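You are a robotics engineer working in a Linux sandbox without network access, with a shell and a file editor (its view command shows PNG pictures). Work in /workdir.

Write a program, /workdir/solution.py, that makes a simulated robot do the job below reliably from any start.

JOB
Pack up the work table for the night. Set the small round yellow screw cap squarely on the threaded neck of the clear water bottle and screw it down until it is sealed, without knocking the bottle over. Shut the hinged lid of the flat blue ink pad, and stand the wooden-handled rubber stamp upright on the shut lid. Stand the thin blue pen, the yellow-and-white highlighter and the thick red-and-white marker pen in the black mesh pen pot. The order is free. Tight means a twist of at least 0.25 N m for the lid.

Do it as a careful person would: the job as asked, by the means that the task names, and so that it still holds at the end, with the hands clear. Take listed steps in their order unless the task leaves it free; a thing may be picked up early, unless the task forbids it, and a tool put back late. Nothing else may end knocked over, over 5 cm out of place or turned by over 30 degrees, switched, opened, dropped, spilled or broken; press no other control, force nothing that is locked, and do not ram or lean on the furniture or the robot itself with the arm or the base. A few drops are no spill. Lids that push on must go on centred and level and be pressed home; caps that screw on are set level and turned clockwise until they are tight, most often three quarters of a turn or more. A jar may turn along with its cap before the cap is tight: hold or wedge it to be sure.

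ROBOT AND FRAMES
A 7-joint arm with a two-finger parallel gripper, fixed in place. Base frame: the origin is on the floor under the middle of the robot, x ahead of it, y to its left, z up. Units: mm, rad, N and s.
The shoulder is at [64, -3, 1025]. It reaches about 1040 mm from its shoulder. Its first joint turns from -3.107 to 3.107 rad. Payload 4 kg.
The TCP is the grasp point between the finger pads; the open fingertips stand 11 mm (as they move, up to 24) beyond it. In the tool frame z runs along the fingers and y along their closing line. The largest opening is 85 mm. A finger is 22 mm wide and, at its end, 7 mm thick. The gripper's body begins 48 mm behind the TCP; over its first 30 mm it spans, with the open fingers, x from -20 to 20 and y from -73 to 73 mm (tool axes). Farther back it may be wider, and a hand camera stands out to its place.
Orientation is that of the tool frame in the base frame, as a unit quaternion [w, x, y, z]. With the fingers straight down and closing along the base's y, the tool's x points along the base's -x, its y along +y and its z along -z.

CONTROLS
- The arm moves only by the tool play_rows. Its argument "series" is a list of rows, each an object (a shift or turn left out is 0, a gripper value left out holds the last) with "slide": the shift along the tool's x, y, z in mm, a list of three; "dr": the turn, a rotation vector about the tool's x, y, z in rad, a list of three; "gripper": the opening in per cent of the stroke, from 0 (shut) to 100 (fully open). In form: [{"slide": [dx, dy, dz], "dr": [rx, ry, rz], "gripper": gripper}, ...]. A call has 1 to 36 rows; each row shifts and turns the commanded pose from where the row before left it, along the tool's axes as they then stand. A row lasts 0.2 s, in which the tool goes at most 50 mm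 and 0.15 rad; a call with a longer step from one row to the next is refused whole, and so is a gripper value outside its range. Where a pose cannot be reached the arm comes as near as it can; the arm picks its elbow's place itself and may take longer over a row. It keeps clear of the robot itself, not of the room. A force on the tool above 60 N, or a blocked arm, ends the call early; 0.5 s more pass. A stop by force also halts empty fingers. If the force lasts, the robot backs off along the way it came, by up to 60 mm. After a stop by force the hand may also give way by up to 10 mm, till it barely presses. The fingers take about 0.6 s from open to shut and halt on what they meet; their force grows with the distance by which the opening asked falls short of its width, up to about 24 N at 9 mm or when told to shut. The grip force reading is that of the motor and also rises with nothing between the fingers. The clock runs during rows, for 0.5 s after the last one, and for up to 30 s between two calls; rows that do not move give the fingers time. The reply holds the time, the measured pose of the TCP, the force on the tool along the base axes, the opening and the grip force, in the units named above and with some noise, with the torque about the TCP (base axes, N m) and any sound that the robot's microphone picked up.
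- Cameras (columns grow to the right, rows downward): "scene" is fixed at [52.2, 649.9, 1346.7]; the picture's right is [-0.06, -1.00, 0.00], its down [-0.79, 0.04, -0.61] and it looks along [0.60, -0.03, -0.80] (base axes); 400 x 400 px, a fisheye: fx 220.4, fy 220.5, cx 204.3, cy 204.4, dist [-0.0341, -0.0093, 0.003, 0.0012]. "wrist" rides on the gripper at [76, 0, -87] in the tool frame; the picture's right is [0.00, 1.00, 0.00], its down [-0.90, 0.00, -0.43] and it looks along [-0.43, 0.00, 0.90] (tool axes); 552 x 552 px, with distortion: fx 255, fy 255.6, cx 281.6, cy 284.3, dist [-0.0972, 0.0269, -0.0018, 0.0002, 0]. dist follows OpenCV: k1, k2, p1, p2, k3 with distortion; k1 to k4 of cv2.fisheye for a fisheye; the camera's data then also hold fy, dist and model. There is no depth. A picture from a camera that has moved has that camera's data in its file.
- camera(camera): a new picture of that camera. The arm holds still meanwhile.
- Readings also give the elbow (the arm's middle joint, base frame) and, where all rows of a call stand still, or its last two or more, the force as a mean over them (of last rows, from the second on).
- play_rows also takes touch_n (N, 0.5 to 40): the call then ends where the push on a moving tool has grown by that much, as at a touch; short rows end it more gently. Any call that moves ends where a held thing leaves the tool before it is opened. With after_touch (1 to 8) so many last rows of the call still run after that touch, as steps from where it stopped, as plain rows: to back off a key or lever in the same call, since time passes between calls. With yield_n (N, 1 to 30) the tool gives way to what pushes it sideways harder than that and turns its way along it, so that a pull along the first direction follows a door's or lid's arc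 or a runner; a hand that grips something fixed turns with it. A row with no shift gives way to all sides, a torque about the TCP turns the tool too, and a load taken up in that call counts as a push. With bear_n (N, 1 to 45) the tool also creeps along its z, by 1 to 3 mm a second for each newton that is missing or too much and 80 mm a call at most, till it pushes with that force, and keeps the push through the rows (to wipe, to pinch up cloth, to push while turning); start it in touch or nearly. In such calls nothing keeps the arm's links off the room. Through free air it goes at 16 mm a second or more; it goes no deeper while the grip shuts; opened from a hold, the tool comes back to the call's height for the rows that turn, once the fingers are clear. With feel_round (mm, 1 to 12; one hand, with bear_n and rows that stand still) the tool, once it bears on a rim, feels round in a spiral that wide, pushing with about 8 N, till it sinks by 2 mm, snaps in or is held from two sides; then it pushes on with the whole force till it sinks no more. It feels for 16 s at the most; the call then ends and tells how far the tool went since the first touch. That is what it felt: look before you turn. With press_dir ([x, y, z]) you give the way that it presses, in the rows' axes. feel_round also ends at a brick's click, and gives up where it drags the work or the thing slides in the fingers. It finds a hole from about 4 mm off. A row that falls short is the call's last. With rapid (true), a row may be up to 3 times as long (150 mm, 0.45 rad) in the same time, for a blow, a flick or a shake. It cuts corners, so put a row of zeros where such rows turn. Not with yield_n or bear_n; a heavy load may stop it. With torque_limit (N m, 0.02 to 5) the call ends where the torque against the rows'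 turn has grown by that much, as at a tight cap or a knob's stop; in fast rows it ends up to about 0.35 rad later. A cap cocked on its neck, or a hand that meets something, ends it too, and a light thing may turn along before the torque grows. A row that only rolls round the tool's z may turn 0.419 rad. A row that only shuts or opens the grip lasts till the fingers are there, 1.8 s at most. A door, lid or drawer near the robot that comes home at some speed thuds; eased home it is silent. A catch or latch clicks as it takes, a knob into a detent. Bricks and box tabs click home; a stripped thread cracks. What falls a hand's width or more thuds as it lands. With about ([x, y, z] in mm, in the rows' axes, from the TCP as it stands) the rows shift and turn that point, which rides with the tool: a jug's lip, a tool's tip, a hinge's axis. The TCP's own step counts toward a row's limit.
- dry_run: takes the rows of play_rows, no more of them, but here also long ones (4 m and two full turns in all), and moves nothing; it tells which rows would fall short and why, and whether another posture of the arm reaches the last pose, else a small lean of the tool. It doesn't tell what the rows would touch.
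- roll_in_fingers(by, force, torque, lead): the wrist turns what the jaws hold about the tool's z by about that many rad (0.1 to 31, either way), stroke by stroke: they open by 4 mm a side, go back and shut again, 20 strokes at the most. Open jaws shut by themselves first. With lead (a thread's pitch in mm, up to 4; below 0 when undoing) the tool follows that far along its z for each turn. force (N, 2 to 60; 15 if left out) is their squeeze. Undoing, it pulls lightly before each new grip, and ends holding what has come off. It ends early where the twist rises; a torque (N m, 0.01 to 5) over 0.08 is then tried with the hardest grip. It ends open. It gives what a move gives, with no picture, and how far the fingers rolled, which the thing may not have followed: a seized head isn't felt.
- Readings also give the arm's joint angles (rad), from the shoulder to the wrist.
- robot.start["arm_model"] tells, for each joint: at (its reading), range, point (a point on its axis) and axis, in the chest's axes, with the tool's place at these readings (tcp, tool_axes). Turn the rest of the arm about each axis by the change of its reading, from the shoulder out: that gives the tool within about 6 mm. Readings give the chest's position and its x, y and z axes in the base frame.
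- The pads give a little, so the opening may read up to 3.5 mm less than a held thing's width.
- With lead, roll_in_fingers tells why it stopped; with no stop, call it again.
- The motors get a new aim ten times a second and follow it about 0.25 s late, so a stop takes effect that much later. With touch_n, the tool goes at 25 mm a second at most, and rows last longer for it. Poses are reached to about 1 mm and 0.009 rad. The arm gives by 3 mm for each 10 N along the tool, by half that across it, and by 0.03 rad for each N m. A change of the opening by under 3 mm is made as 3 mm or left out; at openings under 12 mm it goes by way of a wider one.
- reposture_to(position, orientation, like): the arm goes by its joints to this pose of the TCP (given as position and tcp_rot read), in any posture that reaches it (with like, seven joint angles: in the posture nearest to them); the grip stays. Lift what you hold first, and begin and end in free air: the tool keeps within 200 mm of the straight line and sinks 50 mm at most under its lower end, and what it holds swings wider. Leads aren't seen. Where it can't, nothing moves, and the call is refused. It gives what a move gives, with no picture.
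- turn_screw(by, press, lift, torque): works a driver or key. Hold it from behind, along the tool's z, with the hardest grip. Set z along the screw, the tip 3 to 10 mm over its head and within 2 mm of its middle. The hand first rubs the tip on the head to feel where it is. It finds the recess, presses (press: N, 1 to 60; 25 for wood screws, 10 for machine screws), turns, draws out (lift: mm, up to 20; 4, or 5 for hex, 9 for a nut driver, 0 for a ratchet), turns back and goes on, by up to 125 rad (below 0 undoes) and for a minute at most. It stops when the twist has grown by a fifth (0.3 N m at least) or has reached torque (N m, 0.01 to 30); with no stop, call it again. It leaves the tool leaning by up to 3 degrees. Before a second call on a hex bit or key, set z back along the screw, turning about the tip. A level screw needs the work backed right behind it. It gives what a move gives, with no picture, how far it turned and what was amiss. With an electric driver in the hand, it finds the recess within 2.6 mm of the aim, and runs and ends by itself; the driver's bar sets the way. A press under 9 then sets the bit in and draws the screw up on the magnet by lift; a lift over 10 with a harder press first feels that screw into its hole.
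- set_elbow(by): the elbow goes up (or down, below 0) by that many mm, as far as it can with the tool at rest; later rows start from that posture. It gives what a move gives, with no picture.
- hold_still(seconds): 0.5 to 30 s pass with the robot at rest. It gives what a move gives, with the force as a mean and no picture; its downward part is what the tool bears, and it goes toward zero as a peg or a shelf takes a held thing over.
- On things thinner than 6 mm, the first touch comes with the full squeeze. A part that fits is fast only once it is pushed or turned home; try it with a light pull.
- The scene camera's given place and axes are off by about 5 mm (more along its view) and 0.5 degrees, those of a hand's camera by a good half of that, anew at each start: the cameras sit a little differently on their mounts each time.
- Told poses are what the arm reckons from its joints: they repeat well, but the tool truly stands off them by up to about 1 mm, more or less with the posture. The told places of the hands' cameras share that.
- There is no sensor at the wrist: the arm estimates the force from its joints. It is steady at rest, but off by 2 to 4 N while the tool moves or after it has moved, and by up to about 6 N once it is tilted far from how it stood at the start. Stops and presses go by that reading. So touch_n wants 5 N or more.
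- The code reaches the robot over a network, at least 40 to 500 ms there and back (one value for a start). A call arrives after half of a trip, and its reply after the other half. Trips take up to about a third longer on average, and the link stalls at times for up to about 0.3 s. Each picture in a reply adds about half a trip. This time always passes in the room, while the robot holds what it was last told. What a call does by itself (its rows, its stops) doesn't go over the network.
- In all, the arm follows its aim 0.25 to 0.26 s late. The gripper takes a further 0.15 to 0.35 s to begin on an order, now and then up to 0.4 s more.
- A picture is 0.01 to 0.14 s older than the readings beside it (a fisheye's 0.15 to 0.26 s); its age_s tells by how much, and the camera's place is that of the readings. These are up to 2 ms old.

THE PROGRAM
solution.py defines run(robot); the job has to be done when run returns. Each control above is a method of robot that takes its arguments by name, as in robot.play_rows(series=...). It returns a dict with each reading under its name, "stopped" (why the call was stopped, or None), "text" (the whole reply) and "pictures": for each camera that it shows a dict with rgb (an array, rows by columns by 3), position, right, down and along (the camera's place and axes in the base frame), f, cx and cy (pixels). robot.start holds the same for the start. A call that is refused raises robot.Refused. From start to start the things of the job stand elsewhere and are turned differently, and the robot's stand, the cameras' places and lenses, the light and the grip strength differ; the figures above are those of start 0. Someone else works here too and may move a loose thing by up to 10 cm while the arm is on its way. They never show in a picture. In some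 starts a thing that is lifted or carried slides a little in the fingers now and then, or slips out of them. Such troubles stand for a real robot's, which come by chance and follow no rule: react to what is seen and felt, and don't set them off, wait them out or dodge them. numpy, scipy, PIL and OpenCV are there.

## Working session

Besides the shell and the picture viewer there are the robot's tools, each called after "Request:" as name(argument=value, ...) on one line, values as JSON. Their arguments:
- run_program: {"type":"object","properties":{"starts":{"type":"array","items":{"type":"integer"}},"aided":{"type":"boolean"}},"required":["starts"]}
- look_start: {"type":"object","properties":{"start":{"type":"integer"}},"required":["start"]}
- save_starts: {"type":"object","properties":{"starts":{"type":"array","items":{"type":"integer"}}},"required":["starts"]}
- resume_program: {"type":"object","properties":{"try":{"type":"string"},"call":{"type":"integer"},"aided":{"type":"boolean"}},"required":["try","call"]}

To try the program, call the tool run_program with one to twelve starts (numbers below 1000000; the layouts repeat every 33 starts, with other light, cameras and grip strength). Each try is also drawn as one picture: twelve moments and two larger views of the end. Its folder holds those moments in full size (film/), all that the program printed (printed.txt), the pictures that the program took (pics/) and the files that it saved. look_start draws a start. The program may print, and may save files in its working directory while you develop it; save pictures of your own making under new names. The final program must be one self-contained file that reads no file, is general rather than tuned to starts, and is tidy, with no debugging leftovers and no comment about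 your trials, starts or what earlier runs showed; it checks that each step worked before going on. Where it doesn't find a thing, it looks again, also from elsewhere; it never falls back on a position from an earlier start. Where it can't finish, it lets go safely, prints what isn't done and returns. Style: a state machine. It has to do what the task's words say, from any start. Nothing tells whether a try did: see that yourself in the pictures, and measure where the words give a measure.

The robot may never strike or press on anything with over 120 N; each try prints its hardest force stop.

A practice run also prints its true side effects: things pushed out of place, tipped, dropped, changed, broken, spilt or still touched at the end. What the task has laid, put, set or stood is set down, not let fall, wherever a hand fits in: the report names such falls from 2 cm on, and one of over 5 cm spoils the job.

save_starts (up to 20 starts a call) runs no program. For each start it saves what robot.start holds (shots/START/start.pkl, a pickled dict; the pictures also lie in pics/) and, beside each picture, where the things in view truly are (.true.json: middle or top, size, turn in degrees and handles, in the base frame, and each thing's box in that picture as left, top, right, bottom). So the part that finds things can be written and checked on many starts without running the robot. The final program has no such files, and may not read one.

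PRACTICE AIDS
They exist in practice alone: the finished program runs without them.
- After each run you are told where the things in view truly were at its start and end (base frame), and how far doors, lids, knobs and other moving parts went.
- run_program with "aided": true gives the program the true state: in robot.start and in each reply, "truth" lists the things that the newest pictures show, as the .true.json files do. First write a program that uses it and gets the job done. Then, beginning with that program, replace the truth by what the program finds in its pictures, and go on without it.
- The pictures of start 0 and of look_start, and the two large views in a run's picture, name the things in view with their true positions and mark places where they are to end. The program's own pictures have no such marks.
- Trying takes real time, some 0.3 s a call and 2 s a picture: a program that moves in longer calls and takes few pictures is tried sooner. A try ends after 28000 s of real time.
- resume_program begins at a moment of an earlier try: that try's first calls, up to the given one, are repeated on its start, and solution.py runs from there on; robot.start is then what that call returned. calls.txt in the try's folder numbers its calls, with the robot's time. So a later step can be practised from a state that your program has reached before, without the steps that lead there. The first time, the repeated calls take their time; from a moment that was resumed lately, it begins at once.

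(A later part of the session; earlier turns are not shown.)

```bash
cd /workdir && cat src/30* src/40* src/50*
```

```text
# ---------------------------------------------------------------------------- keeping clear

CLUTTER_HEIGHT = 35.0
UNSEEN_HEIGHT = 320.0
POSSIBLE_SHIFT = 100.0
NO_LOAD = np.zeros((0, 4))


def finger_balls(width):
    """Balls (x, y, z, radius in tool axes) that cover the fingers and their links."""
    tip, half = fingertip(width), width / 2
    one = [(-6, half + 4, tip - 5, 5.5), (6, half + 4, tip - 5, 5.5), (0, half + 5, tip - 18, 11),
           (0, half + 12, tip - 38, 15), (0, half / 2 + 33, -45, 18), (0, 52, -68, 20)]
    return np.array([(x, side * y, z, r) for x, y, z, r in one for side in (-1, 1)])


BODY_BALLS = np.array([(0, 0, -72, 26), (0, 0, -105, 44), (0, 0, -145, 58), (0, 0, -190, 52),
                       (0, 0, -235, 48), (0, 0, -275, 48), (0, 0, -310, 52), (52, 0, -100, 18),
                       (80, -22, -98, 20), (80, 0, -98, 20), (80, 22, -98, 20)], float)


@dataclass
class Plan:
    """A way of doing a step: the poses to go through in straight lines, and the posture to begin in."""
    poses: list
    cost: float = 0.0
    detail: object = None
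    posture: np.ndarray = None
    room: float = 0.0


class Planner:
    """Chooses postures and joint-space routes that keep the arm off the things on the table."""

    def __init__(self, kinematics, table):
        self.kinematics = kinematics
        self.table = table
        self.fence = np.inf
        self.random = np.random.default_rng(0)

    def balls(self, q, width, load):
        """The balls of the fingers and their load, then those of the hand's body and the forearm."""
        tcp, tool, joints, _ = self.kinematics.forward(q)
        hand = np.vstack([finger_balls(width), load, BODY_BALLS])
        centres = tcp[:, None] + hand[:, :3] @ np.swapaxes(tool, 1, 2)
        shares = np.array([0.2, 0.4, 0.6, 0.8, 1.0])[:, None]
        forearm = joints[:, None, 5] + shares * (joints[:, None, 3] - joints[:, None, 5])
        return np.hstack([centres, forearm]), np.r_[hand[:, 3], [50.0] * 5], len(hand) - len(BODY_BALLS)

    def room(self, q, width, load, posts, travelling=False):
        """The least gap, in each posture, to the upright cylinders in posts (x, y, radius, top).

        Low clutter counts too; the fingers may come down among it, except while travelling.
        Behind the fence, where none of the job's things are, there may be tall clutter.
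        """
        centres, radii, fingers = self.balls(q, width, load)
        gaps = centres[..., 2] - radii - self.table - CLUTTER_HEIGHT
        if not travelling:
            gaps[:, :fingers] = np.inf
        gaps[:, fingers:] += 0.0 if travelling else 10.0
        gaps = np.minimum(gaps, np.maximum(self.fence - centres[..., 0],
                                           centres[..., 2] - self.table - UNSEEN_HEIGHT) - radii)
        for x, y, radius, top in posts:
            beside = np.hypot(centres[..., 0] - x, centres[..., 1] - y) - radius
            above = centres[..., 2] - top
            outside = np.hypot(np.maximum(beside, 0.0), np.maximum(above, 0.0))
            gaps = np.minimum(gaps, outside + np.minimum(np.maximum(beside, above), 0.0) - radii)
        return gaps.min(1)

    def rank(self, plans, width, posts, load=NO_LOAD, q_now=None, least_room=4.0):
        """The plans that can be carried out, with their postures, the best first."""
        if not plans:
            return []
        variants = [(swivel, flip) for swivel in (0.0, -0.7, 0.7) for flip in (1.0, -1.0)]
        swivel, flip = np.tile(variants, (len(plans), 1)).T
        which = np.repeat(np.arange(len(plans)), len(variants))
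        length = max(len(plan.poses) for plan in plans)
        paths = [plan.poses + plan.poses[-1:] * (length - len(plan.poses)) for plan in plans]
        p = np.array([[pose.p for pose in path] for path in paths])
        R = np.array([[pose.R for pose in path] for path in paths])
        first, good = self.kinematics.postures(p[which, 0], R[which, 0], swivel, flip)
        q, room, strain = first, np.full(len(first), np.inf), np.zeros(len(first))
        for i in range(length):
            which, first, q, room, strain = (part[good] for part in (which, first, q, room, strain))
            if not len(q):
                return []
            q, good = self.kinematics.solve(p[which, i], R[which, i], q, 4)
            room = np.minimum(room, self.room(q, width, load, posts))
            good &= (room > least_room) & (np.abs(q[:, 5]) > 0.3)
            near_limit = np.maximum(np.abs(q) - self.kinematics.limits[:, 1] + 0.45, 0.0).sum(1)
            near_singular = np.maximum(0.6 - np.abs(q[:, [3, 5]]), 0.0).sum(1)
            strain = np.maximum(strain, 3.0 * near_limit + 2.0 * near_singular)
        cost = strain + 0.5 * np.abs(first[:, 2]) + 4.0 * np.exp(-room / 15.0)
        if q_now is not None:
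            cost += 0.25 * np.abs(first - q_now).max(1)
        ranked = [replace(plans[which[i]], cost=plans[which[i]].cost + cost[i], posture=first[i], room=room[i])
                  for i in np.flatnonzero(good)]
        return sorted(ranked, key=lambda plan: plan.cost)

    def lifted(self, q, by):
        """A posture like q with the hand higher, drawn in as far as the arm's reach demands."""
        pose = self.kinematics.pose(q)
        inward = np.outer(np.arange(0.0, 201.0, 40.0), -level(bearing(pose.p)))
        count = len(inward)
        found, good = self.kinematics.solve(pose.p + by * UP + inward, np.tile(pose.R, (count, 1, 1)),
                                            np.tile(q, (count, 1)), 12, keep_elbow=True)
        good &= self.regular(found)
        return found[np.argmax(good)] if good.any() else None

    @staticmethod
    def regular(q):
        """Whether the elbow and the wrist are bent enough for the arm to find each posture."""
        return (q[:, 3] > 0.45) & (np.abs(q[:, 5]) > 0.5)

    @staticmethod
    def between(first, second, step=0.03):
        return np.linspace(first, second, 2 + int(np.abs(second - first).max() / step))

    def route_cost(self, stops, width, load, posts, margin):
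        """Time on the way, plus a price for passing low where a thing may have been moved to."""
        q = np.vstack([self.between(a, b) for a, b in zip(stops, stops[1:])])
        posts = [post for post in posts if post[3] > self.table + CLUTTER_HEIGHT]
        room = self.room(q, width, load, posts, travelling=True)
        walked = np.r_[0.0, np.cumsum(np.abs(np.diff(q, axis=0)).max(1))]
        wanted = np.minimum(margin, np.minimum(room[0] - 3.0 + 40.0 * walked,
                                               room[-1] - 3.0 + 40.0 * (walked[-1] - walked)))
        if (room < wanted).any():
            return np.inf
        widened = [(x, y, radius + POSSIBLE_SHIFT, top) for x, y, radius, top in posts]
        exposed = np.clip(1.0 - self.room(q, width, load, widened, travelling=True) / 15.0, 0.0, 4.0)
        path = np.linalg.norm(np.diff(self.kinematics.forward(q)[0], axis=0), axis=1)
        return walked[-1] + 0.15 * len(stops) + 0.004 * (exposed[1:] * path).sum()

    def route(self, start, goal, width, load, posts, direct=True):
        """The postures to stop at on a free way from start to goal, each a short hop from the last; or None."""
        rises = [[[]] + [[q] for q in (self.lifted(end, by) for by in (90.0, 180.0, 270.0)) if q is not None]
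                 for end in (start, goal)]
        ways = [[start, *up, *down, goal] for up, down in itertools.product(*rises) if direct]
        for margin in (30.0, 30.0, 20.0, 12.0):
            costs = [self.route_cost(stops, width, load, posts, margin) for stops in ways]
            if min(costs, default=np.inf) < np.inf:
                stops = ways[int(np.argmin(costs))]
                return [q for a, b in zip(stops, stops[1:]) for q in self.hops(a, b)]
            ways = [[start, *rises[0][self.random.integers(len(rises[0]))], self.detour(start, goal),
                     *rises[1][self.random.integers(len(rises[1]))], goal] for _ in range(40)]
        return None

    def detour(self, start, goal):
        """A random posture between two others, with the arm drawn up."""
        q = start + self.random.uniform(0.2, 0.8) * (goal - start) + self.random.normal(0.0, 0.2, 7)
        q[1], q[3] = self.random.uniform(-0.1, 0.4), self.random.uniform(0.9, 1.7)
        q[5] = math.copysign(max(abs(q[5]), 0.7), q[5])
        return np.clip(q, self.kinematics.limits[:, 0] + 0.15, self.kinematics.limits[:, 1] - 0.15)

    def hops(self, start, goal):
        """Split a joint move until the TCP stays near a straight line in each part, as the arm requires."""
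        path = self.kinematics.forward(self.between(start, goal, 0.1))[0]
        bulge = np.linalg.norm(path - np.linspace(path[0], path[-1], len(path)), axis=1).max()
        if bulge < 120.0 and path[:, 2].min() > min(path[0, 2], path[-1, 2]) - 25.0:
            return [goal]
        middles = start + np.outer((0.5, 0.4, 0.6, 0.3, 0.7, 0.2, 0.8), goal - start)
        middle = middles[np.argmax(self.regular(middles))]
        return self.hops(start, middle) + self.hops(middle, goal)


# ---------------------------------------------------------------------------- the hand camera

def box(x, y, z):
    """The corners of a box, given its range along each axis."""
    return np.array(list(itertools.product(x, y, z)), float)


def fill_outline(canvas, pixels, value):
    """Fill the convex outline of some points, placed to a sixteenth of a pixel."""
    outline = cv2.convexHull(np.rint(np.clip(pixels, -4000, 4000) * 16).astype(np.int32))
    cv2.fillConvexPoly(canvas, outline, value, cv2.LINE_8, 4)


def sample(picture, pixels):
    """The values of a picture at these pixels; zero outside it."""
    u, v = (pixels[..., i].astype(np.float32).reshape(-1, pixels.shape[-2]) for i in (0, 1))
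    return cv2.remap(picture, u, v, cv2.INTER_LINEAR).reshape(pixels.shape[:-1] + picture.shape[2:])


def hand_outline(width):
    """Convex pieces, in tool axes, that cover what the camera sees of its own hand."""
    tip, half = fingertip(width), width / 2
    pad = box((-12.0, 12.0), (half - 1.0, half + 9.0), (tip - 40.0, tip + 1.5))
    link = np.vstack([box((-15.0, 15.0), (half + 3.0, half + 20.0), (tip - 36.0,)),
                      box((-20.0, 20.0), (half / 2 + 5.0, 76.0), (-52.0, -62.0))])
    knuckle = np.vstack([box((-21.0, 21.0), (half + 2.0, half + 14.0), (tip - 38.0,)),
                         box((-21.0, 21.0), (2.0, 40.0), (-70.0,))])
    body = np.vstack([box((-21.0, 21.0), (-42.0, 42.0), (-47.0,)), box((-40.0, 42.0), (-76.0, 76.0), (-88.0,))])
    return [body] + [piece * (1, side, 1) for piece in (pad, link, knuckle) for side in (-1, 1)]


class View:
    """A picture of the hand camera with its lens and its place."""

    def __init__(self, picture, tool, width):
        self.rgb = np.asarray(picture["rgb"])
        self.size = self.rgb.shape[:2]
        self.tool = tool
        self.told = self.camera = Pose(np.array(picture["position"], float),
                                       Rotation.from_matrix(np.column_stack(
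                                           [picture[axis] for axis in ("right", "down", "along")])).as_matrix())
        self.focal = np.array([picture["f"], picture.get("fy", picture["f"])])
        self.centre = np.array([picture["cx"], picture["cy"]])
        self.dist = np.array(picture.get("dist", np.zeros(5)), float)
        self.free = np.ones(self.size, np.uint8)
        self.evidence = []
        self.hide([tool.to_base(piece) for piece in hand_outline(width)])
        self.evidence = colour_evidence(self)

    def hide(self, pieces):
        """Leave out the part of the picture that these convex pieces cover."""
        hidden = np.zeros(self.size, np.uint8)
        for piece in pieces:
            fill_outline(hidden, self.project(piece), 1)
        self.free = self.free & (1 - cv2.dilate(hidden, np.ones((5, 5), np.uint8)))
        self.evidence = [layer * self.free for layer in self.evidence]

    def set_mount(self, mount):
        """Correct the told place by the mount's error: a turn and a shift in the camera's axes."""
        self.camera = Pose(self.told.to_base(mount[3:]), self.told.R @ turn(mount[:3]))

    def project(self, points):
        local = self.camera.to_tool(points)
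        depth = np.maximum(local[..., 2], 0.5 * np.hypot(local[..., 0], local[..., 1]) + 1e-6)
        x, y = local[..., 0] / depth, local[..., 1] / depth
        k1, k2, p1, p2, k3 = self.dist
        r2 = x * x + y * y
        scale = 1.0 + r2 * (k1 + r2 * (k2 + r2 * k3)) + 2.0 * (p1 * y + p2 * x)
        return np.stack([x * scale + p2 * r2, y * scale + p1 * r2], -1) * self.focal + self.centre

    def sights(self, pixels):
        """The directions of pixels, in the camera's axes."""
        plain = ((pixels - self.centre) / self.focal).reshape(-1, 1, 2).astype(float)
        flat = cv2.undistortPointsIter(plain, np.eye(3), self.dist, None, None, (cv2.TERM_CRITERIA_COUNT, 12, 0))
        return np.concatenate([flat, np.ones((len(flat), 1, 1))], 2).reshape(pixels.shape[:-1] + (3,))

    def meet_level(self, sights, z):
        """Where lines of sight come down to the height z."""
        rays = sights @ self.camera.R.T
        return self.camera.p + rays * ((z - self.camera.p[2]) / np.minimum(rays[..., 2:], -0.05))

    def pixel_grid(self, step):
        rows, columns = np.mgrid[0:self.size[0]:step, 0:self.size[1]:step]
        return np.dstack([columns, rows]).astype(float)

    def texture(self, fine, coarse):
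        """The picture's detail between two scales, at an even contrast."""
        grey = np.log(self.rgb.astype(np.float32).sum(2) + 30.0)
        detail = cv2.GaussianBlur(grey, (0, 0), fine) - cv2.GaussianBlur(grey, (0, 0), coarse)
        return detail / np.sqrt(cv2.GaussianBlur(detail ** 2, (0, 0), 2.0 * coarse) + 1e-4)


def sweep_for_table(views):
    """The height at which the pictures agree best with each other."""
    textures = [view.texture(3.0, 10.0) * view.free for view in views]
    grid = views[0].pixel_grid(6)
    sights = views[0].sights(grid)
    heights = min(view.camera.p[2] for view in views) - np.arange(250.0, 750.0, 6.0)
    agreement = np.zeros(len(heights))
    for first, second in itertools.combinations(range(len(views)), 2):
        own = sample(textures[first], grid)
        for i, z in enumerate(heights):
            other = sample(textures[second], views[second].project(views[first].meet_level(sights, z)))
            agreement[i] += (own * other).sum()
    return heights[np.argmax(agreement)]


def match_table(first, second, table):
    """The lines of sight from two views to the same spots on the table top."""
    grid = first.pixel_grid(1)
    into_second = second.project(first.meet_level(first.sights(grid), table))
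    shared = cv2.erode(first.free & sample(second.free, into_second), np.ones((21, 21), np.uint8), borderValue=0)
    own, other = (np.clip(128.0 + 45.0 * texture, 0, 255).astype(np.uint8) for texture in
                  (first.texture(1.0, 5.0), sample(second.texture(1.0, 5.0), into_second)))
    spots = cv2.goodFeaturesToTrack(own, 400, 0.02, 10, mask=shared, blockSize=9)
    if spots is None:
        return np.zeros((2, 0, 3))
    found, _, error = cv2.calcOpticalFlowPyrLK(own, other, spots, None, winSize=(21, 21), maxLevel=2)
    back = cv2.calcOpticalFlowPyrLK(other, own, found, None, winSize=(21, 21), maxLevel=2)[0]
    good = (np.linalg.norm(back - spots, axis=2)[:, 0] < 0.3) & (error[:, 0] < 30.0)
    if not good.any():
        return np.zeros((2, 0, 3))
    there = second.project(first.meet_level(first.sights(found[good, 0]), table))
    return first.sights(spots[good, 0]), second.sights(there)


def calibrate(views):
    """The mount's error and the table's height that make the pictures of the table top agree."""
    spread = np.array([0.005, 0.005, 0.005, 2.5, 2.5, 2.5])
    best = np.r_[np.zeros(6), sweep_for_table(views)]
    for tolerance in (0.01, 0.003, 0.002):
        matches = [(first, second, *match_table(first, second, best[6]))
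                   for first, second in itertools.combinations(views, 2)]

        def misfit(guess):
            for view in views:
                view.set_mount(guess[:6] * spread)
            gaps = np.concatenate([(first.meet_level(a, guess[6]) - second.meet_level(b, guess[6]))[:, :2]
                                   / (first.camera.p[2] - guess[6]) for first, second, a, b in matches])
            return np.r_[np.arctan(gaps / tolerance).ravel(), guess[:6]]

        best = least_squares(misfit, best).x
    agreeing = np.sum(np.abs(misfit(best)) < 0.6) // 2
    say("calib", agreeing, best[:3] * spread[:3] * 57.3, best[3:6] * spread[3:], best[6])  #DEV
    if agreeing < 150:
        raise Trouble("the pictures of the table do not agree")
    return best[:6] * spread, best[6]


# ---------------------------------------------------------------------------- the things

def turned(*profile):
    """A convex round body about z, from (height, radius) pairs."""
    angles = np.linspace(0.0, 2 * math.pi, 20, endpoint=False)
    return np.array([(radius * math.cos(a), radius * math.sin(a), z) for z, radius in profile for a in angles])


def hoop(inner, outer, bottom, top):
    """A ring about z, as convex pieces."""
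    corners = np.stack([turned((z, radius)) for radius in (inner, outer) for z in (bottom, top)], 1)
    return list(np.hstack([corners, np.roll(corners, 1, 0)]))


@dataclass(frozen=True, eq=False)
class Thing:
    """A thing in one of the forms in which it can rest. Its origin is in the part that is searched for."""
    name: str
    pieces: list        # (colour, convex piece) pairs that pictures are compared with
    bulk: np.ndarray    # (x, y, z, radius): balls that cover a loose thing, or else tops of upright cylinders
    rest: float         # the height of its origin over what it rests on
    radius: float       # half its largest extent
    sure: float         # the least agreement with the pictures that counts as finding it
    width: float = 0.0  # its width between the fingers, if it is a loose thing
    headings: int = 1   # in how many headings it is searched for
    pitch: float = 0.0  # how far it is turned from upright

    def at(self, pose):
        return [(colour, pose.to_base(piece)) for colour, piece in self.pieces]

    def posts_at(self, pose):
        """Upright cylinders (x, y, radius, top) that the hand keeps off."""
        centres, radii = pose.to_base(self.bulk[:, :3]), self.bulk[:, 3]
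        return list(np.column_stack([centres[:, :2], radii, centres[:, 2] + radii * (self.width > 0.0)]))


def upright(name, rest, pieces, bulk, **more):
    """A thing whose pieces and bulk are given from its foot up."""
    return Thing(name, [(colour, piece - rest * UP) for colour, piece in pieces],
                 np.array(bulk, float) - (0.0, 0.0, rest, 0.0), rest, **more)


def lying_pen(name, length, radius, sure, *bands):
    along = np.linspace(radius - length / 2, length / 2 - radius, 8)
    return Thing(name, [(colour, turned((start, radius), (end, radius))) for colour, start, end in bands],
                 np.array([(0.0, 0.0, z, radius + 1.0) for z in along]), radius, length / 2, sure,
                 width=2 * radius, headings=36, pitch=-math.pi / 2)


CAP_SEAT, SEALED_TOP = 207.0, 217.0
POT_INSIDE, POT_FLOOR, POT_RIM, PEN_TOPS = 36.0, 7.0, 98.0, 150.0
PAD_HEIGHT = 15.5
HINGE, LID_REACH, LID_THICKNESS = np.array([0.0, 36.0, 0.0]), 72.0, 6.5

CAP = upright("cap", 6.5, [("yellow", turned((0.0, 16.0), (11.5, 16.0), (13.0, 14.5)))],
              [(x, y, 6.5, 8.0) for x in (-7, 7) for y in (-7, 7)], radius=16.0, sure=0.8, width=32.0)
OPEN_CAP = replace(CAP, pitch=-math.pi)
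CAP_ON_EDGE = replace(CAP, pitch=-math.pi / 2, rest=16.0, headings=18)

BOTTLE = upright("bottle", 199.0, [("yellow", piece) for piece in hoop(14.0, 16.3, 196.7, 201.7)],
                 [(0, 0, 170, 33), (0, 0, 190, 25), (0, 0, 220, 17)], radius=33.0, sure=0.35)
CAPPED_BOTTLE = upright("bottle", 212.0, [("yellow", turned((196.7, 16.3), (201.7, 16.3))),
                                          ("yellow", turned((205.0, 16.0), (216.5, 16.0), (218.0, 14.5)))],
                        [(0, 0, 170, 33), (0, 0, 190, 25), (0, 0, 220, 17)], radius=33.0, sure=0.7)

POT = upright("pen pot", 5.0, [("black", piece) for piece in [turned((0.0, 39.0), (POT_FLOOR, 39.0)),
                                                             *hoop(POT_INSIDE, 40.5, POT_RIM - 5.0, POT_RIM)]],
              [(0, 0, POT_RIM, 41)], radius=41.0, sure=0.55)

STAMP = upright("stamp", 62.0, [("maroon", turned((20.0, 6.5), (40.0, 6.5))),
                                ("maroon", turned((38.0, 6.5), (52.0, 11.5), (63.0, 13.6), (70.0, 12.0), (75.0, 6.0)))],
                [(0, 0, 62, 14), (0, 0, 38, 10), *((x, y, 11, 14) for x in (-15, 15) for y in (-15, 15))],
                radius=37.0, sure=0.6, width=28.0)
LYING_STAMP = replace(STAMP, pitch=-math.pi / 2, rest=13.6, radius=45.0, headings=24)

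PAD_BULK = [(x, y, PAD_HEIGHT, 23) for x in (-38, 0, 38) for y in (-19, 19)]
SHUT_PAD = upright("ink pad", 9.0, [("black", box((-55.0, 55.0), (-36.0, 36.0), (0.0, PAD_HEIGHT)))],
                   PAD_BULK, radius=66.0, sure=0.55, headings=36)
PAD = upright("ink pad", 9.0, [("black", box((-55.0, 55.0), (-36.0, 36.0), (0.0, 8.0))),
                               ("blue", box((-50.3, 50.3), (-31.0, 31.0), (10.0,)))],
              PAD_BULK + [(x, 52, 82, 20) for x in (-42, -14, 14, 42)], radius=66.0, sure=0.55, headings=36)

MARKER = lying_pen("marker pen", 134.0, 9.0, 0.5, ("red", -67.0, -51.0), ("white", -51.0, 13.0), ("red", 13.0, 67.0))
HIGHLIGHTER = lying_pen("highlighter", 121.0, 8.5, 0.5,
                        ("yellow", -60.5, -45.0), ("white", -45.0, 11.0), ("yellow", 11.0, 60.5))
THIN_PEN = lying_pen("thin pen", 142.0, 5.0, 0.42, ("blue", -62.0, 22.0), ("black", 22.0, 54.0))
PENS = (MARKER, HIGHLIGHTER, THIN_PEN)

FALLEN_FORMS = {CAP: (CAP, OPEN_CAP, CAP_ON_EDGE), STAMP: (STAMP, LYING_STAMP)}


def lid_pose(angle):
    """The axes of the pad's lid when it is open by angle: from the hinge, -y runs along it and z out of its back."""
    return Pose(HINGE, turn([-angle, 0.0, 0.0]))


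@dataclass(frozen=True)
class Sighting:
    """How a thing rests, and how well its shape suits the pictures there."""
    form: Thing
    x: float
    y: float
    support: float
    heading: float = 0.0
    pitch: float = 0.0
    lid: float = 0.0
    agreement: float = 0.0

    @property
    def pose(self):
        return Pose(np.array([self.x, self.y, self.support + self.form.rest]),
                    turn(self.heading * UP) @ turn([0.0, self.form.pitch + self.pitch, 0.0]))

    def pieces(self):
        pose = self.pose
        pieces = self.form.at(pose)
        if self.form is PAD:
            lid = box((-55.0, 55.0), (-LID_REACH, 0.0), (0.0, LID_THICKNESS))
            pieces.append(("black", pose.carrying(lid_pose(self.lid)).to_base(lid)))
        return pieces
```

```bash
cd /workdir && cat src/60* src/70*
```

```text
# ---------------------------------------------------------------------------- finding things

COLOURS = ("yellow", "red", "maroon", "blue", "black", "white")
MAP_STEP = 2.0


def colour_evidence(view):
    """For each colour, how surely each pixel shows it: from -1 to 1, and 0 where the hand hides it."""
    red, green, blue = np.moveaxis(np.log(view.rgb.astype(np.float32) + 8.0), 2, 0)
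    warm, cool = red - green, blue - green
    tint = warm + 0.83 * cool
    wood = (warm > 0.2) & (np.abs(tint) < 0.1) & (view.free > 0)
    light = green - np.median(np.r_[green[wood], [math.log(135.0)] * 2000])
    glare = np.clip((view.rgb[..., 0] - 240.0) / 12.0, 0.0, 1.0)
    tests = {"yellow": [(-tint - 0.13 - 0.09 * glare) / 0.07, (warm + 0.12) / 0.06, (light + 0.9) / 0.2],
             "red": [(tint - 0.5) / 0.2],
             "maroon": [(tint - 0.16) / 0.08, (0.8 - tint) / 0.15],
             "blue": [(cool - warm - 0.15) / 0.15],
             "black": [(-light - 0.18) / 0.12, (0.25 - warm) / 0.08, (0.3 + warm - cool) / 0.1],
             "white": [(light - 0.2) / 0.1, (cool + 0.18) / 0.08, (0.2 - warm) / 0.1]}
    return [(np.clip(np.min(tests[colour], 0), -1.0, 1.0) * view.free).astype(np.float32) for colour in COLOURS]


def paint(size, pieces, pixels, depths):
    """A map of which colour (counted from 1) each pixel should show; near pieces hide far ones."""
    canvas = np.zeros(size, np.uint8)
    for i in np.argsort(depths)[::-1]:
        fill_outline(canvas, pixels[i], COLOURS.index(pieces[i][0]) + 1)
    return canvas


class Window:
    """The part of a view round a thing, scaled to a handy size, to compare shapes with."""

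    def __init__(self, view, pieces):
        self.view = view
        points = np.vstack([piece for _, piece in pieces])
        pixels = view.project(points)
        per_mm = view.focal[0] / np.linalg.norm(points.mean(0) - view.camera.p)
        self.corner = pixels.min(0) - 14.0 * per_mm
        span = pixels.max(0) + 14.0 * per_mm - self.corner
        self.zoom = math.sqrt(20000.0 / span.prod())
        self.blur, self.rim = (1.0 + per_mm) * self.zoom, 5.0 * per_mm * self.zoom
        columns, rows = np.meshgrid(*(np.arange(length * self.zoom) for length in span))
        grid = np.dstack([columns, rows]) / self.zoom + self.corner
        self.free = sample(view.free, grid) > 0
        self.evidence = np.stack([np.zeros(self.free.shape)] + [sample(layer, grid) for layer in view.evidence])
        self.index = np.arange(self.free.size).reshape(self.free.shape)

    def paint(self, pieces):
        points = np.vstack([piece for _, piece in pieces])
        starts = np.cumsum([0] + [len(piece) for _, piece in pieces])
        pixels = np.split((self.view.project(points) - self.corner) * self.zoom, starts[1:-1])
        middles = np.add.reduceat(points, starts[:-1]) / np.diff(starts)[:, None]
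        return paint(self.free.shape, pieces, pixels, np.linalg.norm(middles - self.view.camera.p, axis=1))

    def support(self, pieces):
        """The number of the picture's pixels that speak for this shape, less those against it."""
        return self.evidence.take(self.paint(pieces) * np.int64(self.free.size) + self.index).sum() / self.zoom ** 2

    def in_sight(self, pieces):
        painted = self.paint(pieces) > 0
        return (painted & self.free).sum() / max(painted.sum(), 1)

    def agreement(self, pieces):
        """Near 1 where each part shows its colour and that colour ends at the outline."""
        painted = self.paint(pieces)
        layers = [layer for layer in np.unique(painted[self.free]) if layer]
        if not layers:
            return 0.0
        away, nearest = distance_transform_edt(painted == 0, return_indices=True)
        shown = (self.evidence.take(painted[tuple(nearest)] * np.int64(self.free.size) + self.index) + 1.0) / 2
        inside = [shown[(painted == layer) & self.free].mean() for layer in layers]
        around = shown[(away > self.blur) & (away < self.blur + self.rim) & self.free]
        return float(np.prod(inside) ** (1.0 / len(inside)) - around.sum() / max(len(around), 1))


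def fit(views, shape, start, steps, least_in_sight=0.5, stiffness=0.0):
    """The numbers near start for which shape(numbers) suits the views best, and how well (0 to 1)."""
    start, steps = np.asarray(start, float), np.asarray(steps, float)
    change = np.zeros(len(start))

    def cost(change):
        pieces = shape(start + change * steps)
        return stiffness * (change @ change) - sum(window.support(pieces) for window in windows)

    for size in (1.0, -0.3):
        pieces = shape(start + change * steps)
        windows = [window for window in (Window(view, pieces) for view in views)
                   if window.in_sight(pieces) > least_in_sight]
        if not windows:
            return start, 0.0
        simplex = change + np.vstack([np.zeros(len(start)), size * np.eye(len(start))])
        change = minimize(cost, change, method="Nelder-Mead",
                          options={"initial_simplex": simplex, "xatol": 0.06 * abs(size), "fatol": np.inf}).x
    best = start + change * steps
    agreements = sorted(window.agreement(shape(best)) for window in windows)
    return best, float(np.mean(agreements[len(agreements) // 2:]))


def template(form, heading):
    """Weights for each colour's map that pick out a thing as seen from straight above."""
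    pieces = form.at(Sighting(form, 0.0, 0.0, 0.0, heading).pose)
    half = math.ceil((form.radius + 12.0) / MAP_STEP)
    painted = paint((2 * half + 1,) * 2, pieces, [piece[:, :2] / MAP_STEP + half for _, piece in pieces],
                    [-piece[:, 2].max() for _, piece in pieces])
    around = cv2.dilate(painted, np.ones((9, 9), np.uint8)) > cv2.dilate(painted, np.ones((3, 3), np.uint8))
    around &= painted == 0
    layers = [layer for layer in np.unique(painted) if layer]
    return {layer - 1: ((painted == layer) / np.sum(painted == layer) - around / around.sum()) / len(layers)
            for layer in layers}


def likely_places(form, views, support, middle, reach, count=4):
    """Rough sightings within reach of middle, where the views, seen from above, look like the thing."""
    offsets = np.arange(-reach - form.radius, reach + form.radius, MAP_STEP)
    x, y = np.meshgrid(middle[0] + offsets, middle[1] + offsets)
    pixels = [view.project(np.dstack([x, y, np.full(x.shape, support + form.rest)])) for view in views]
    seen = sum(sample(view.free, at).astype(np.float32) for view, at in zip(views, pixels))
    maps = {layer: sum(sample(view.evidence[layer] + view.free, at) for view, at in zip(views, pixels)) / (seen + 0.5)
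            for layer in template(form, 0.0)}
    headings = np.linspace(0.0, 2 * math.pi, form.headings, endpoint=False)
    scores = np.stack([sum(cv2.filter2D(maps[layer], -1, weights) for layer, weights in template(form, heading).items())
                       for heading in headings])
    best, places = np.where(np.hypot(x - middle[0], y - middle[1]) < reach, scores.max(0), 0.0), []
    while len(places) < count and best.max() > 0.12:
        i = np.unravel_index(np.argmax(best), best.shape)
        places.append(Sighting(form, x[i], y[i], support, headings[np.argmax(scores[:, i[0], i[1]])]))
        best[np.hypot(x - x[i], y - y[i]) < 25.0] = 0.0
    if form is PAD:
        return [replace(place, heading=place.heading + flip, lid=1.8) for place in places for flip in (0.0, math.pi)]
    return places


def refine(rough, views, fallen=False):
    """Fit a sighting to the views. A fallen thing may also lie on something else, or lean on it."""
    form = rough.form
    steps = {"x": 4.0, "y": 4.0}
    if form.headings > 1:
        steps["heading"] = 0.08
    if form is PAD:
        steps["lid"] = 0.25
    if fallen:
        steps["support"] = 5.0
        if form in (*PENS, LYING_STAMP):
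            steps["pitch"] = 0.15

    def sighting(numbers):
        return replace(rough, **dict(zip(steps, numbers)))

    best, agreement = fit(views, lambda numbers: sighting(numbers).pieces(),
                          [getattr(rough, name) for name in steps], list(steps.values()))
    return replace(sighting(best), agreement=agreement)


def search(forms, views, support, middle, reach, fallen=False):
    """Sightings of a thing in any of these forms within reach of middle, the best first."""
    found = [refine(rough, views, fallen) for form in forms
             for rough in likely_places(form, views, support, middle, reach)]
    return sorted(found, key=lambda sighting: -sighting.agreement)


# ---------------------------------------------------------------------------- what the robot knows

# Where the camera surveys the table from: x, y, height over the shoulder, heading and tilt.
SURVEY = ((400, -80, 265, 0.0, 0.3), (400, 200, 265, 0.2, 0.3), (340, 470, 265, 0.5, 0.3),
          (520, 330, 205, 1.9, 0.0), (620, 220, 245, 0.3, 0.5), (580, 60, 205, -1.3, 0.0))
WORK_MIDDLE, WORK_REACH = (600.0, 200.0), 600.0
HEADINGS = np.linspace(0.0, 2 * math.pi, 18, endpoint=False)


class Hold:
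    """A thing between the fingers: x and z of its origin in tool axes, and the hand's tilt that makes it upright."""

    def __init__(self, seen, hand):
        inner = hand.seeing(seen.pose)
        self.form = seen.form
        self.origin = seen.pose.p
        self.numbers = self.as_taken = np.array([inner.p[0], inner.p[2], math.atan2(inner.R[0, 2], -inner.R[2, 2])])
        self.first_seen = None

    @staticmethod
    def pose_for(numbers):
        x, z, slant = numbers
        return Pose(np.array([x, 0.0, z]), aimed(0.0).T @ turn([0.0, slant, 0.0]))

    @property
    def pose(self):
        return self.pose_for(self.numbers)

    def setting(self, origin, heading, pitches=(0.0,)):
        """The hand's pose that brings the thing's origin to a place, at the handiest of these pitches."""
        tilt = min((wrapped(self.numbers[2] - pitch) for pitch in pitches), key=abs)
        return Pose.putting(self.pose.p, origin, aimed(heading, tilt))

    def balls(self):
        return np.column_stack([self.pose.to_base(self.form.bulk[:, :3]), self.form.bulk[:, 3]])

    def watch(self, view):
        """Follow a slide in the fingers, by comparing the thing in this view with the first one."""
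        def shape(numbers):
            return self.form.at(view.tool.carrying(self.pose_for(numbers)))

        start = self.numbers if self.first_seen is None else self.first_seen + self.numbers - self.as_taken
        seen, agreement = fit([view], shape, start, (2.0, 2.0, 0.06), least_in_sight=0.2, stiffness=3.0)
        if self.first_seen is None:
            self.first_seen = seen
        pixels = [view.project(np.vstack([piece for _, piece in shape(numbers)])) for numbers in (seen, start)]
        moved = np.linalg.norm(pixels[0] - pixels[1], axis=1).mean()
        watched(self, view, seen, agreement, moved)  #DEV
        view.hide([piece for _, piece in shape(seen)])


class Scene:
    """What has been seen of the table, the looks that keep it up to date, and the ways across it."""

    def __init__(self, robot):
        self.robot = robot
        self.arm = Arm(robot)
        kinematics = Kinematics(robot.start)
        self.shoulder = kinematics.shoulder
        self.planner = Planner(kinematics, table=self.shoulder[2] - 25.0)
        self.mount = None
        self.known = {}
        self.lost = {}
        self.free_places = []
        self.in_pot = np.zeros((0, 2))
        self.hold = None

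    @property
    def table(self):
        return self.planner.table

    def place(self, thing, height=0.0):
        """The point at a height over the table where a thing was last seen."""
        return at_height(self.known[thing].pose.p, self.table + height)

    def note_table(self, felt):
        """Take over the table's height from a touch; the camera sits that much further along its view."""
        rise, self.planner.table = felt - self.table, felt
        self.mount[5] -= rise
        self.known = {thing: replace(seen, support=seen.support + rise) for thing, seen in self.known.items()}

    def lose(self, thing, near):
        """Note that a thing has to be looked for again, first near a place."""
        self.known.pop(thing, None)
        self.lost[thing] = at_height(near, self.table)

    # ---- getting about

    def posts(self, without=()):
        posts = [post for thing, seen in self.known.items() if thing not in without
                 for post in seen.form.posts_at(seen.pose)]
        if len(self.in_pot) and POT in self.known and POT not in without:
            posts.append((*self.place(POT)[:2], 55.0, self.table + PEN_TOPS))
        return posts

    def rank(self, plans, without=(), hold=None):
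        """The plans that can be carried out with the hand as it is, or with this hold, the best first."""
        hold = hold or self.hold
        self.planner.fence = max([750.0] + [seen.x + 70.0 for seen in self.known.values()]) if self.known else np.inf
        width = hold.form.width + 12.0 if hold else self.arm.width
        return self.planner.rank(plans, width, self.posts(without), hold.balls() if hold else NO_LOAD, self.arm.q)

    def go(self, plans, without=()):
        """Go to the beginning of the best plan that there is a way to, and return that plan."""
        arm, planner = self.arm, self.planner
        load = self.hold.balls() if self.hold else NO_LOAD
        for plan in self.rank(plans, without)[:6]:
            for direct in (True, False):
                route = planner.route(arm.q, plan.posture, arm.width, load, self.posts(), direct)
                if not route:
                    break
                say("go", len(route), "room", plan.room, "cost", plan.cost, plan.posture)  #DEV
                if all(arm.take_posture(q, planner.kinematics.pose(q)) for q in route):
                    return plan
        raise Trouble("the arm has no free way there")

    # ---- looking

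    def photograph(self):
        reply = self.robot.camera(camera="wrist")
        keep(reply, self.arm, "", self)  #DEV
        view = View(reply["pictures"]["wrist"], self.arm.pose, self.arm.width)
        if self.mount is not None:
            view.set_mount(self.mount)
        if self.hold:
            self.hold.watch(view)
        return view

    def survey(self):
        """Pictures of the whole table from high up, each time from other places; the first calibrate the camera."""
        views = []
        for x, y, height, heading, tilt in SURVEY:
            camera = np.array([x, y, self.shoulder[2] + height])
            if self.mount is not None:
                camera += self.planner.random.uniform(-60.0, 60.0, 3) * (1.0, 1.0, 0.0)
            self.go([Plan([Pose.putting(HAND_CAMERA, camera - inward * level(bearing(camera)), aimed(heading, tilt))],
                          inward / 20.0) for inward in (0.0, 30.0, 60.0, 120.0)])
            views.append(self.photograph())
        if self.mount is None:
            self.mount, self.planner.table = calibrate(views)
        return views

    def overlook(self, place, distance, slant=0.0, unlike=None):
        """A picture of a place from above, at about this distance and slant, and from another side than a view."""
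        plans = []
        for heading, tilt, further in itertools.product(HEADINGS, (0.0, 0.2, 0.4, 0.6, 0.8), (0.0, 60.0, 140.0)):
            camera = place - (distance + further) * aimed(heading, tilt - 0.15)[:, 2]
            cost = 3.0 * abs(tilt - 0.15 - slant) + further / 60.0
            if unlike:
                cost += max(0.0, 4.0 - 10.0 * apart(camera, unlike.camera.p) / distance)
            plans.append(Plan([Pose.putting(HAND_CAMERA, camera, aimed(heading, tilt))], cost))
        self.go(plans)
        return self.photograph()

    def look_round(self, place, distance):
        """Two pictures of a place, from above and at a slant."""
        above = self.overlook(place, distance)
        return [above, self.overlook(place, distance, 0.45, unlike=above)]

    def accept(self, thing, found):
        """Note the best of some sightings if it is good enough, and tell whether it is."""
        report(self, thing, found)  #DEV
        if not found or found[0].agreement < found[0].form.sure:
            return False
        self.known[thing] = found[0]
        self.lost.pop(thing, None)
        return True

    def track(self, thing, views):
        """Tell whether the views show a known thing, where it was or moved aside, and note where."""
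        last = self.known[thing]
        found = [refine(last, views)]
        if found[0].agreement < last.form.sure + 0.15 or apart(found[0].pose.p, last.pose.p) > 6.0:
            found += search([last.form], views, last.support, last.pose.p, POSSIBLE_SHIFT + 30.0)
        return self.accept(thing, sorted(found, key=lambda sighting: -sighting.agreement))

    def locate(self, thing, forms):
        """Search for a thing near where it was lost, then all over the table; tell whether it was found."""
        near, views = self.lost.get(thing), []
        for middle, reach in ([] if near is None else [(near, 250.0)]) + [(WORK_MIDDLE, WORK_REACH)]:
            views += self.survey() if middle is WORK_MIDDLE else self.look_round(middle, 400.0)
            candidates = search(forms, views, self.table, middle, reach)
            report(self, thing, candidates)  #DEV
            for _ in range(2):
                candidates = [one for one in candidates if one.agreement > 0.55 * one.form.sure]
                if not candidates:
                    break
                if self.inspect(thing, forms, candidates[0].pose.p):
                    return True
                candidates = [one for one in candidates if apart(one.pose.p, candidates[0].pose.p) > 45.0]
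        return False

    def inspect(self, thing, forms, place):
        """Look closely at what may be the thing, to see how it rests; tell whether it is the thing."""
        views = self.look_round(place, 250.0)
        found = search(forms, views, self.table, place, 45.0, fallen=thing.width > 0.0)
        if found and abs(found[0].support - self.table) < 4.0:
            flat = found[0].form in PENS and abs(found[0].pitch) < 0.1
            found[0] = refine(replace(found[0], support=self.table, pitch=0.0 if flat else found[0].pitch), views)
        return self.accept(thing, found)

    def approach(self, thing, ways, without=()):
        """Go to the beginning of the best of ways() and look at the thing; return the plan, fitted to what is seen."""
        for _ in range(4):
            before = self.known[thing]
            plan = self.go(ways(), without)
            view = self.photograph()
            if self.track(thing, [view]):
                old, new = before.pose, self.known[thing].pose
                distance, angle = old.off(new)
                if distance < 10.0 and angle < 0.15:
                    return replace(plan, poses=[new.carrying(old.seeing(pose)) for pose in plan.poses])
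            elif not self.track(thing, [self.overlook(before.pose.p, 380.0, unlike=view)]):
                self.lose(thing, before.pose.p)
                raise Trouble(f"the {thing.name} is not where it was seen")
        raise Trouble(f"the {thing.name} is not seen in one place for long")

    def pinpoint(self, thing, poses):
        """Measure a round thing from opposite sides of the hand's axis, which cancels the camera's own error."""
        seen = []
        for pose in poses:
            self.arm.move(pose)
            self.arm.rest()
            seen.append(refine(self.known[thing], [self.photograph()]))
        first, last = seen[0], seen[-1]
        say("pinpoint", [(s.pose.p[:2].round(1).tolist(), round(s.agreement, 2)) for s in seen], DEV["truth"].get("water bottle", {}).get("centre"))  #DEV
        if min(first.agreement, last.agreement) < first.form.sure or apart(first.pose.p, last.pose.p) > 9.0:
            raise Trouble(f"the {thing.name} is not seen in the same place twice")
        self.known[thing] = replace(first, x=(first.x + last.x) / 2, y=(first.y + last.y) / 2)

    def look_into_pot(self):
        """The pens that stand in the pot; note as well which spots in it are taken."""
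        views = self.look_round(self.place(POT, POT_RIM), 230.0)
        if not self.track(POT, views):
            self.lose(POT, self.place(POT))
            raise Trouble("the pen pot is not where it was seen")
        pot, areas = self.place(POT), dict.fromkeys(PENS, 0.0)
        layers = {pen: COLOURS.index(pen.pieces[0][0]) for pen in PENS}
        for view, pen in itertools.product(views, PENS):
            inside = np.zeros(view.size, np.uint8)
            fill_outline(inside, view.project(pot + turned((POT_FLOOR, 30.0), (POT_RIM, POT_INSIDE))), 1)
            per_pixel = (np.linalg.norm(pot + POT_RIM * UP - view.camera.p) / view.focal[0]) ** 2
            areas[pen] += per_pixel * np.sum(inside & (view.evidence[layers[pen]] > 0.3))
        offsets = np.dstack(np.meshgrid(*[np.arange(-44.0, 45.0, 4.0)] * 2, [PEN_TOPS - 25.0]))
        pixels = views[0].project(pot + offsets)
        taken = np.max([sample(views[0].evidence[layer], pixels) for layer in layers.values()], axis=0) > 0.3
        self.in_pot = offsets[taken & (np.hypot(offsets[..., 0], offsets[..., 1]) < 44.0), :2]
        say("in pot", {pen.name: int(area) for pen, area in areas.items()}, len(self.in_pot))  #DEV
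        return {pen for pen, area in areas.items() if area > 60.0}
```

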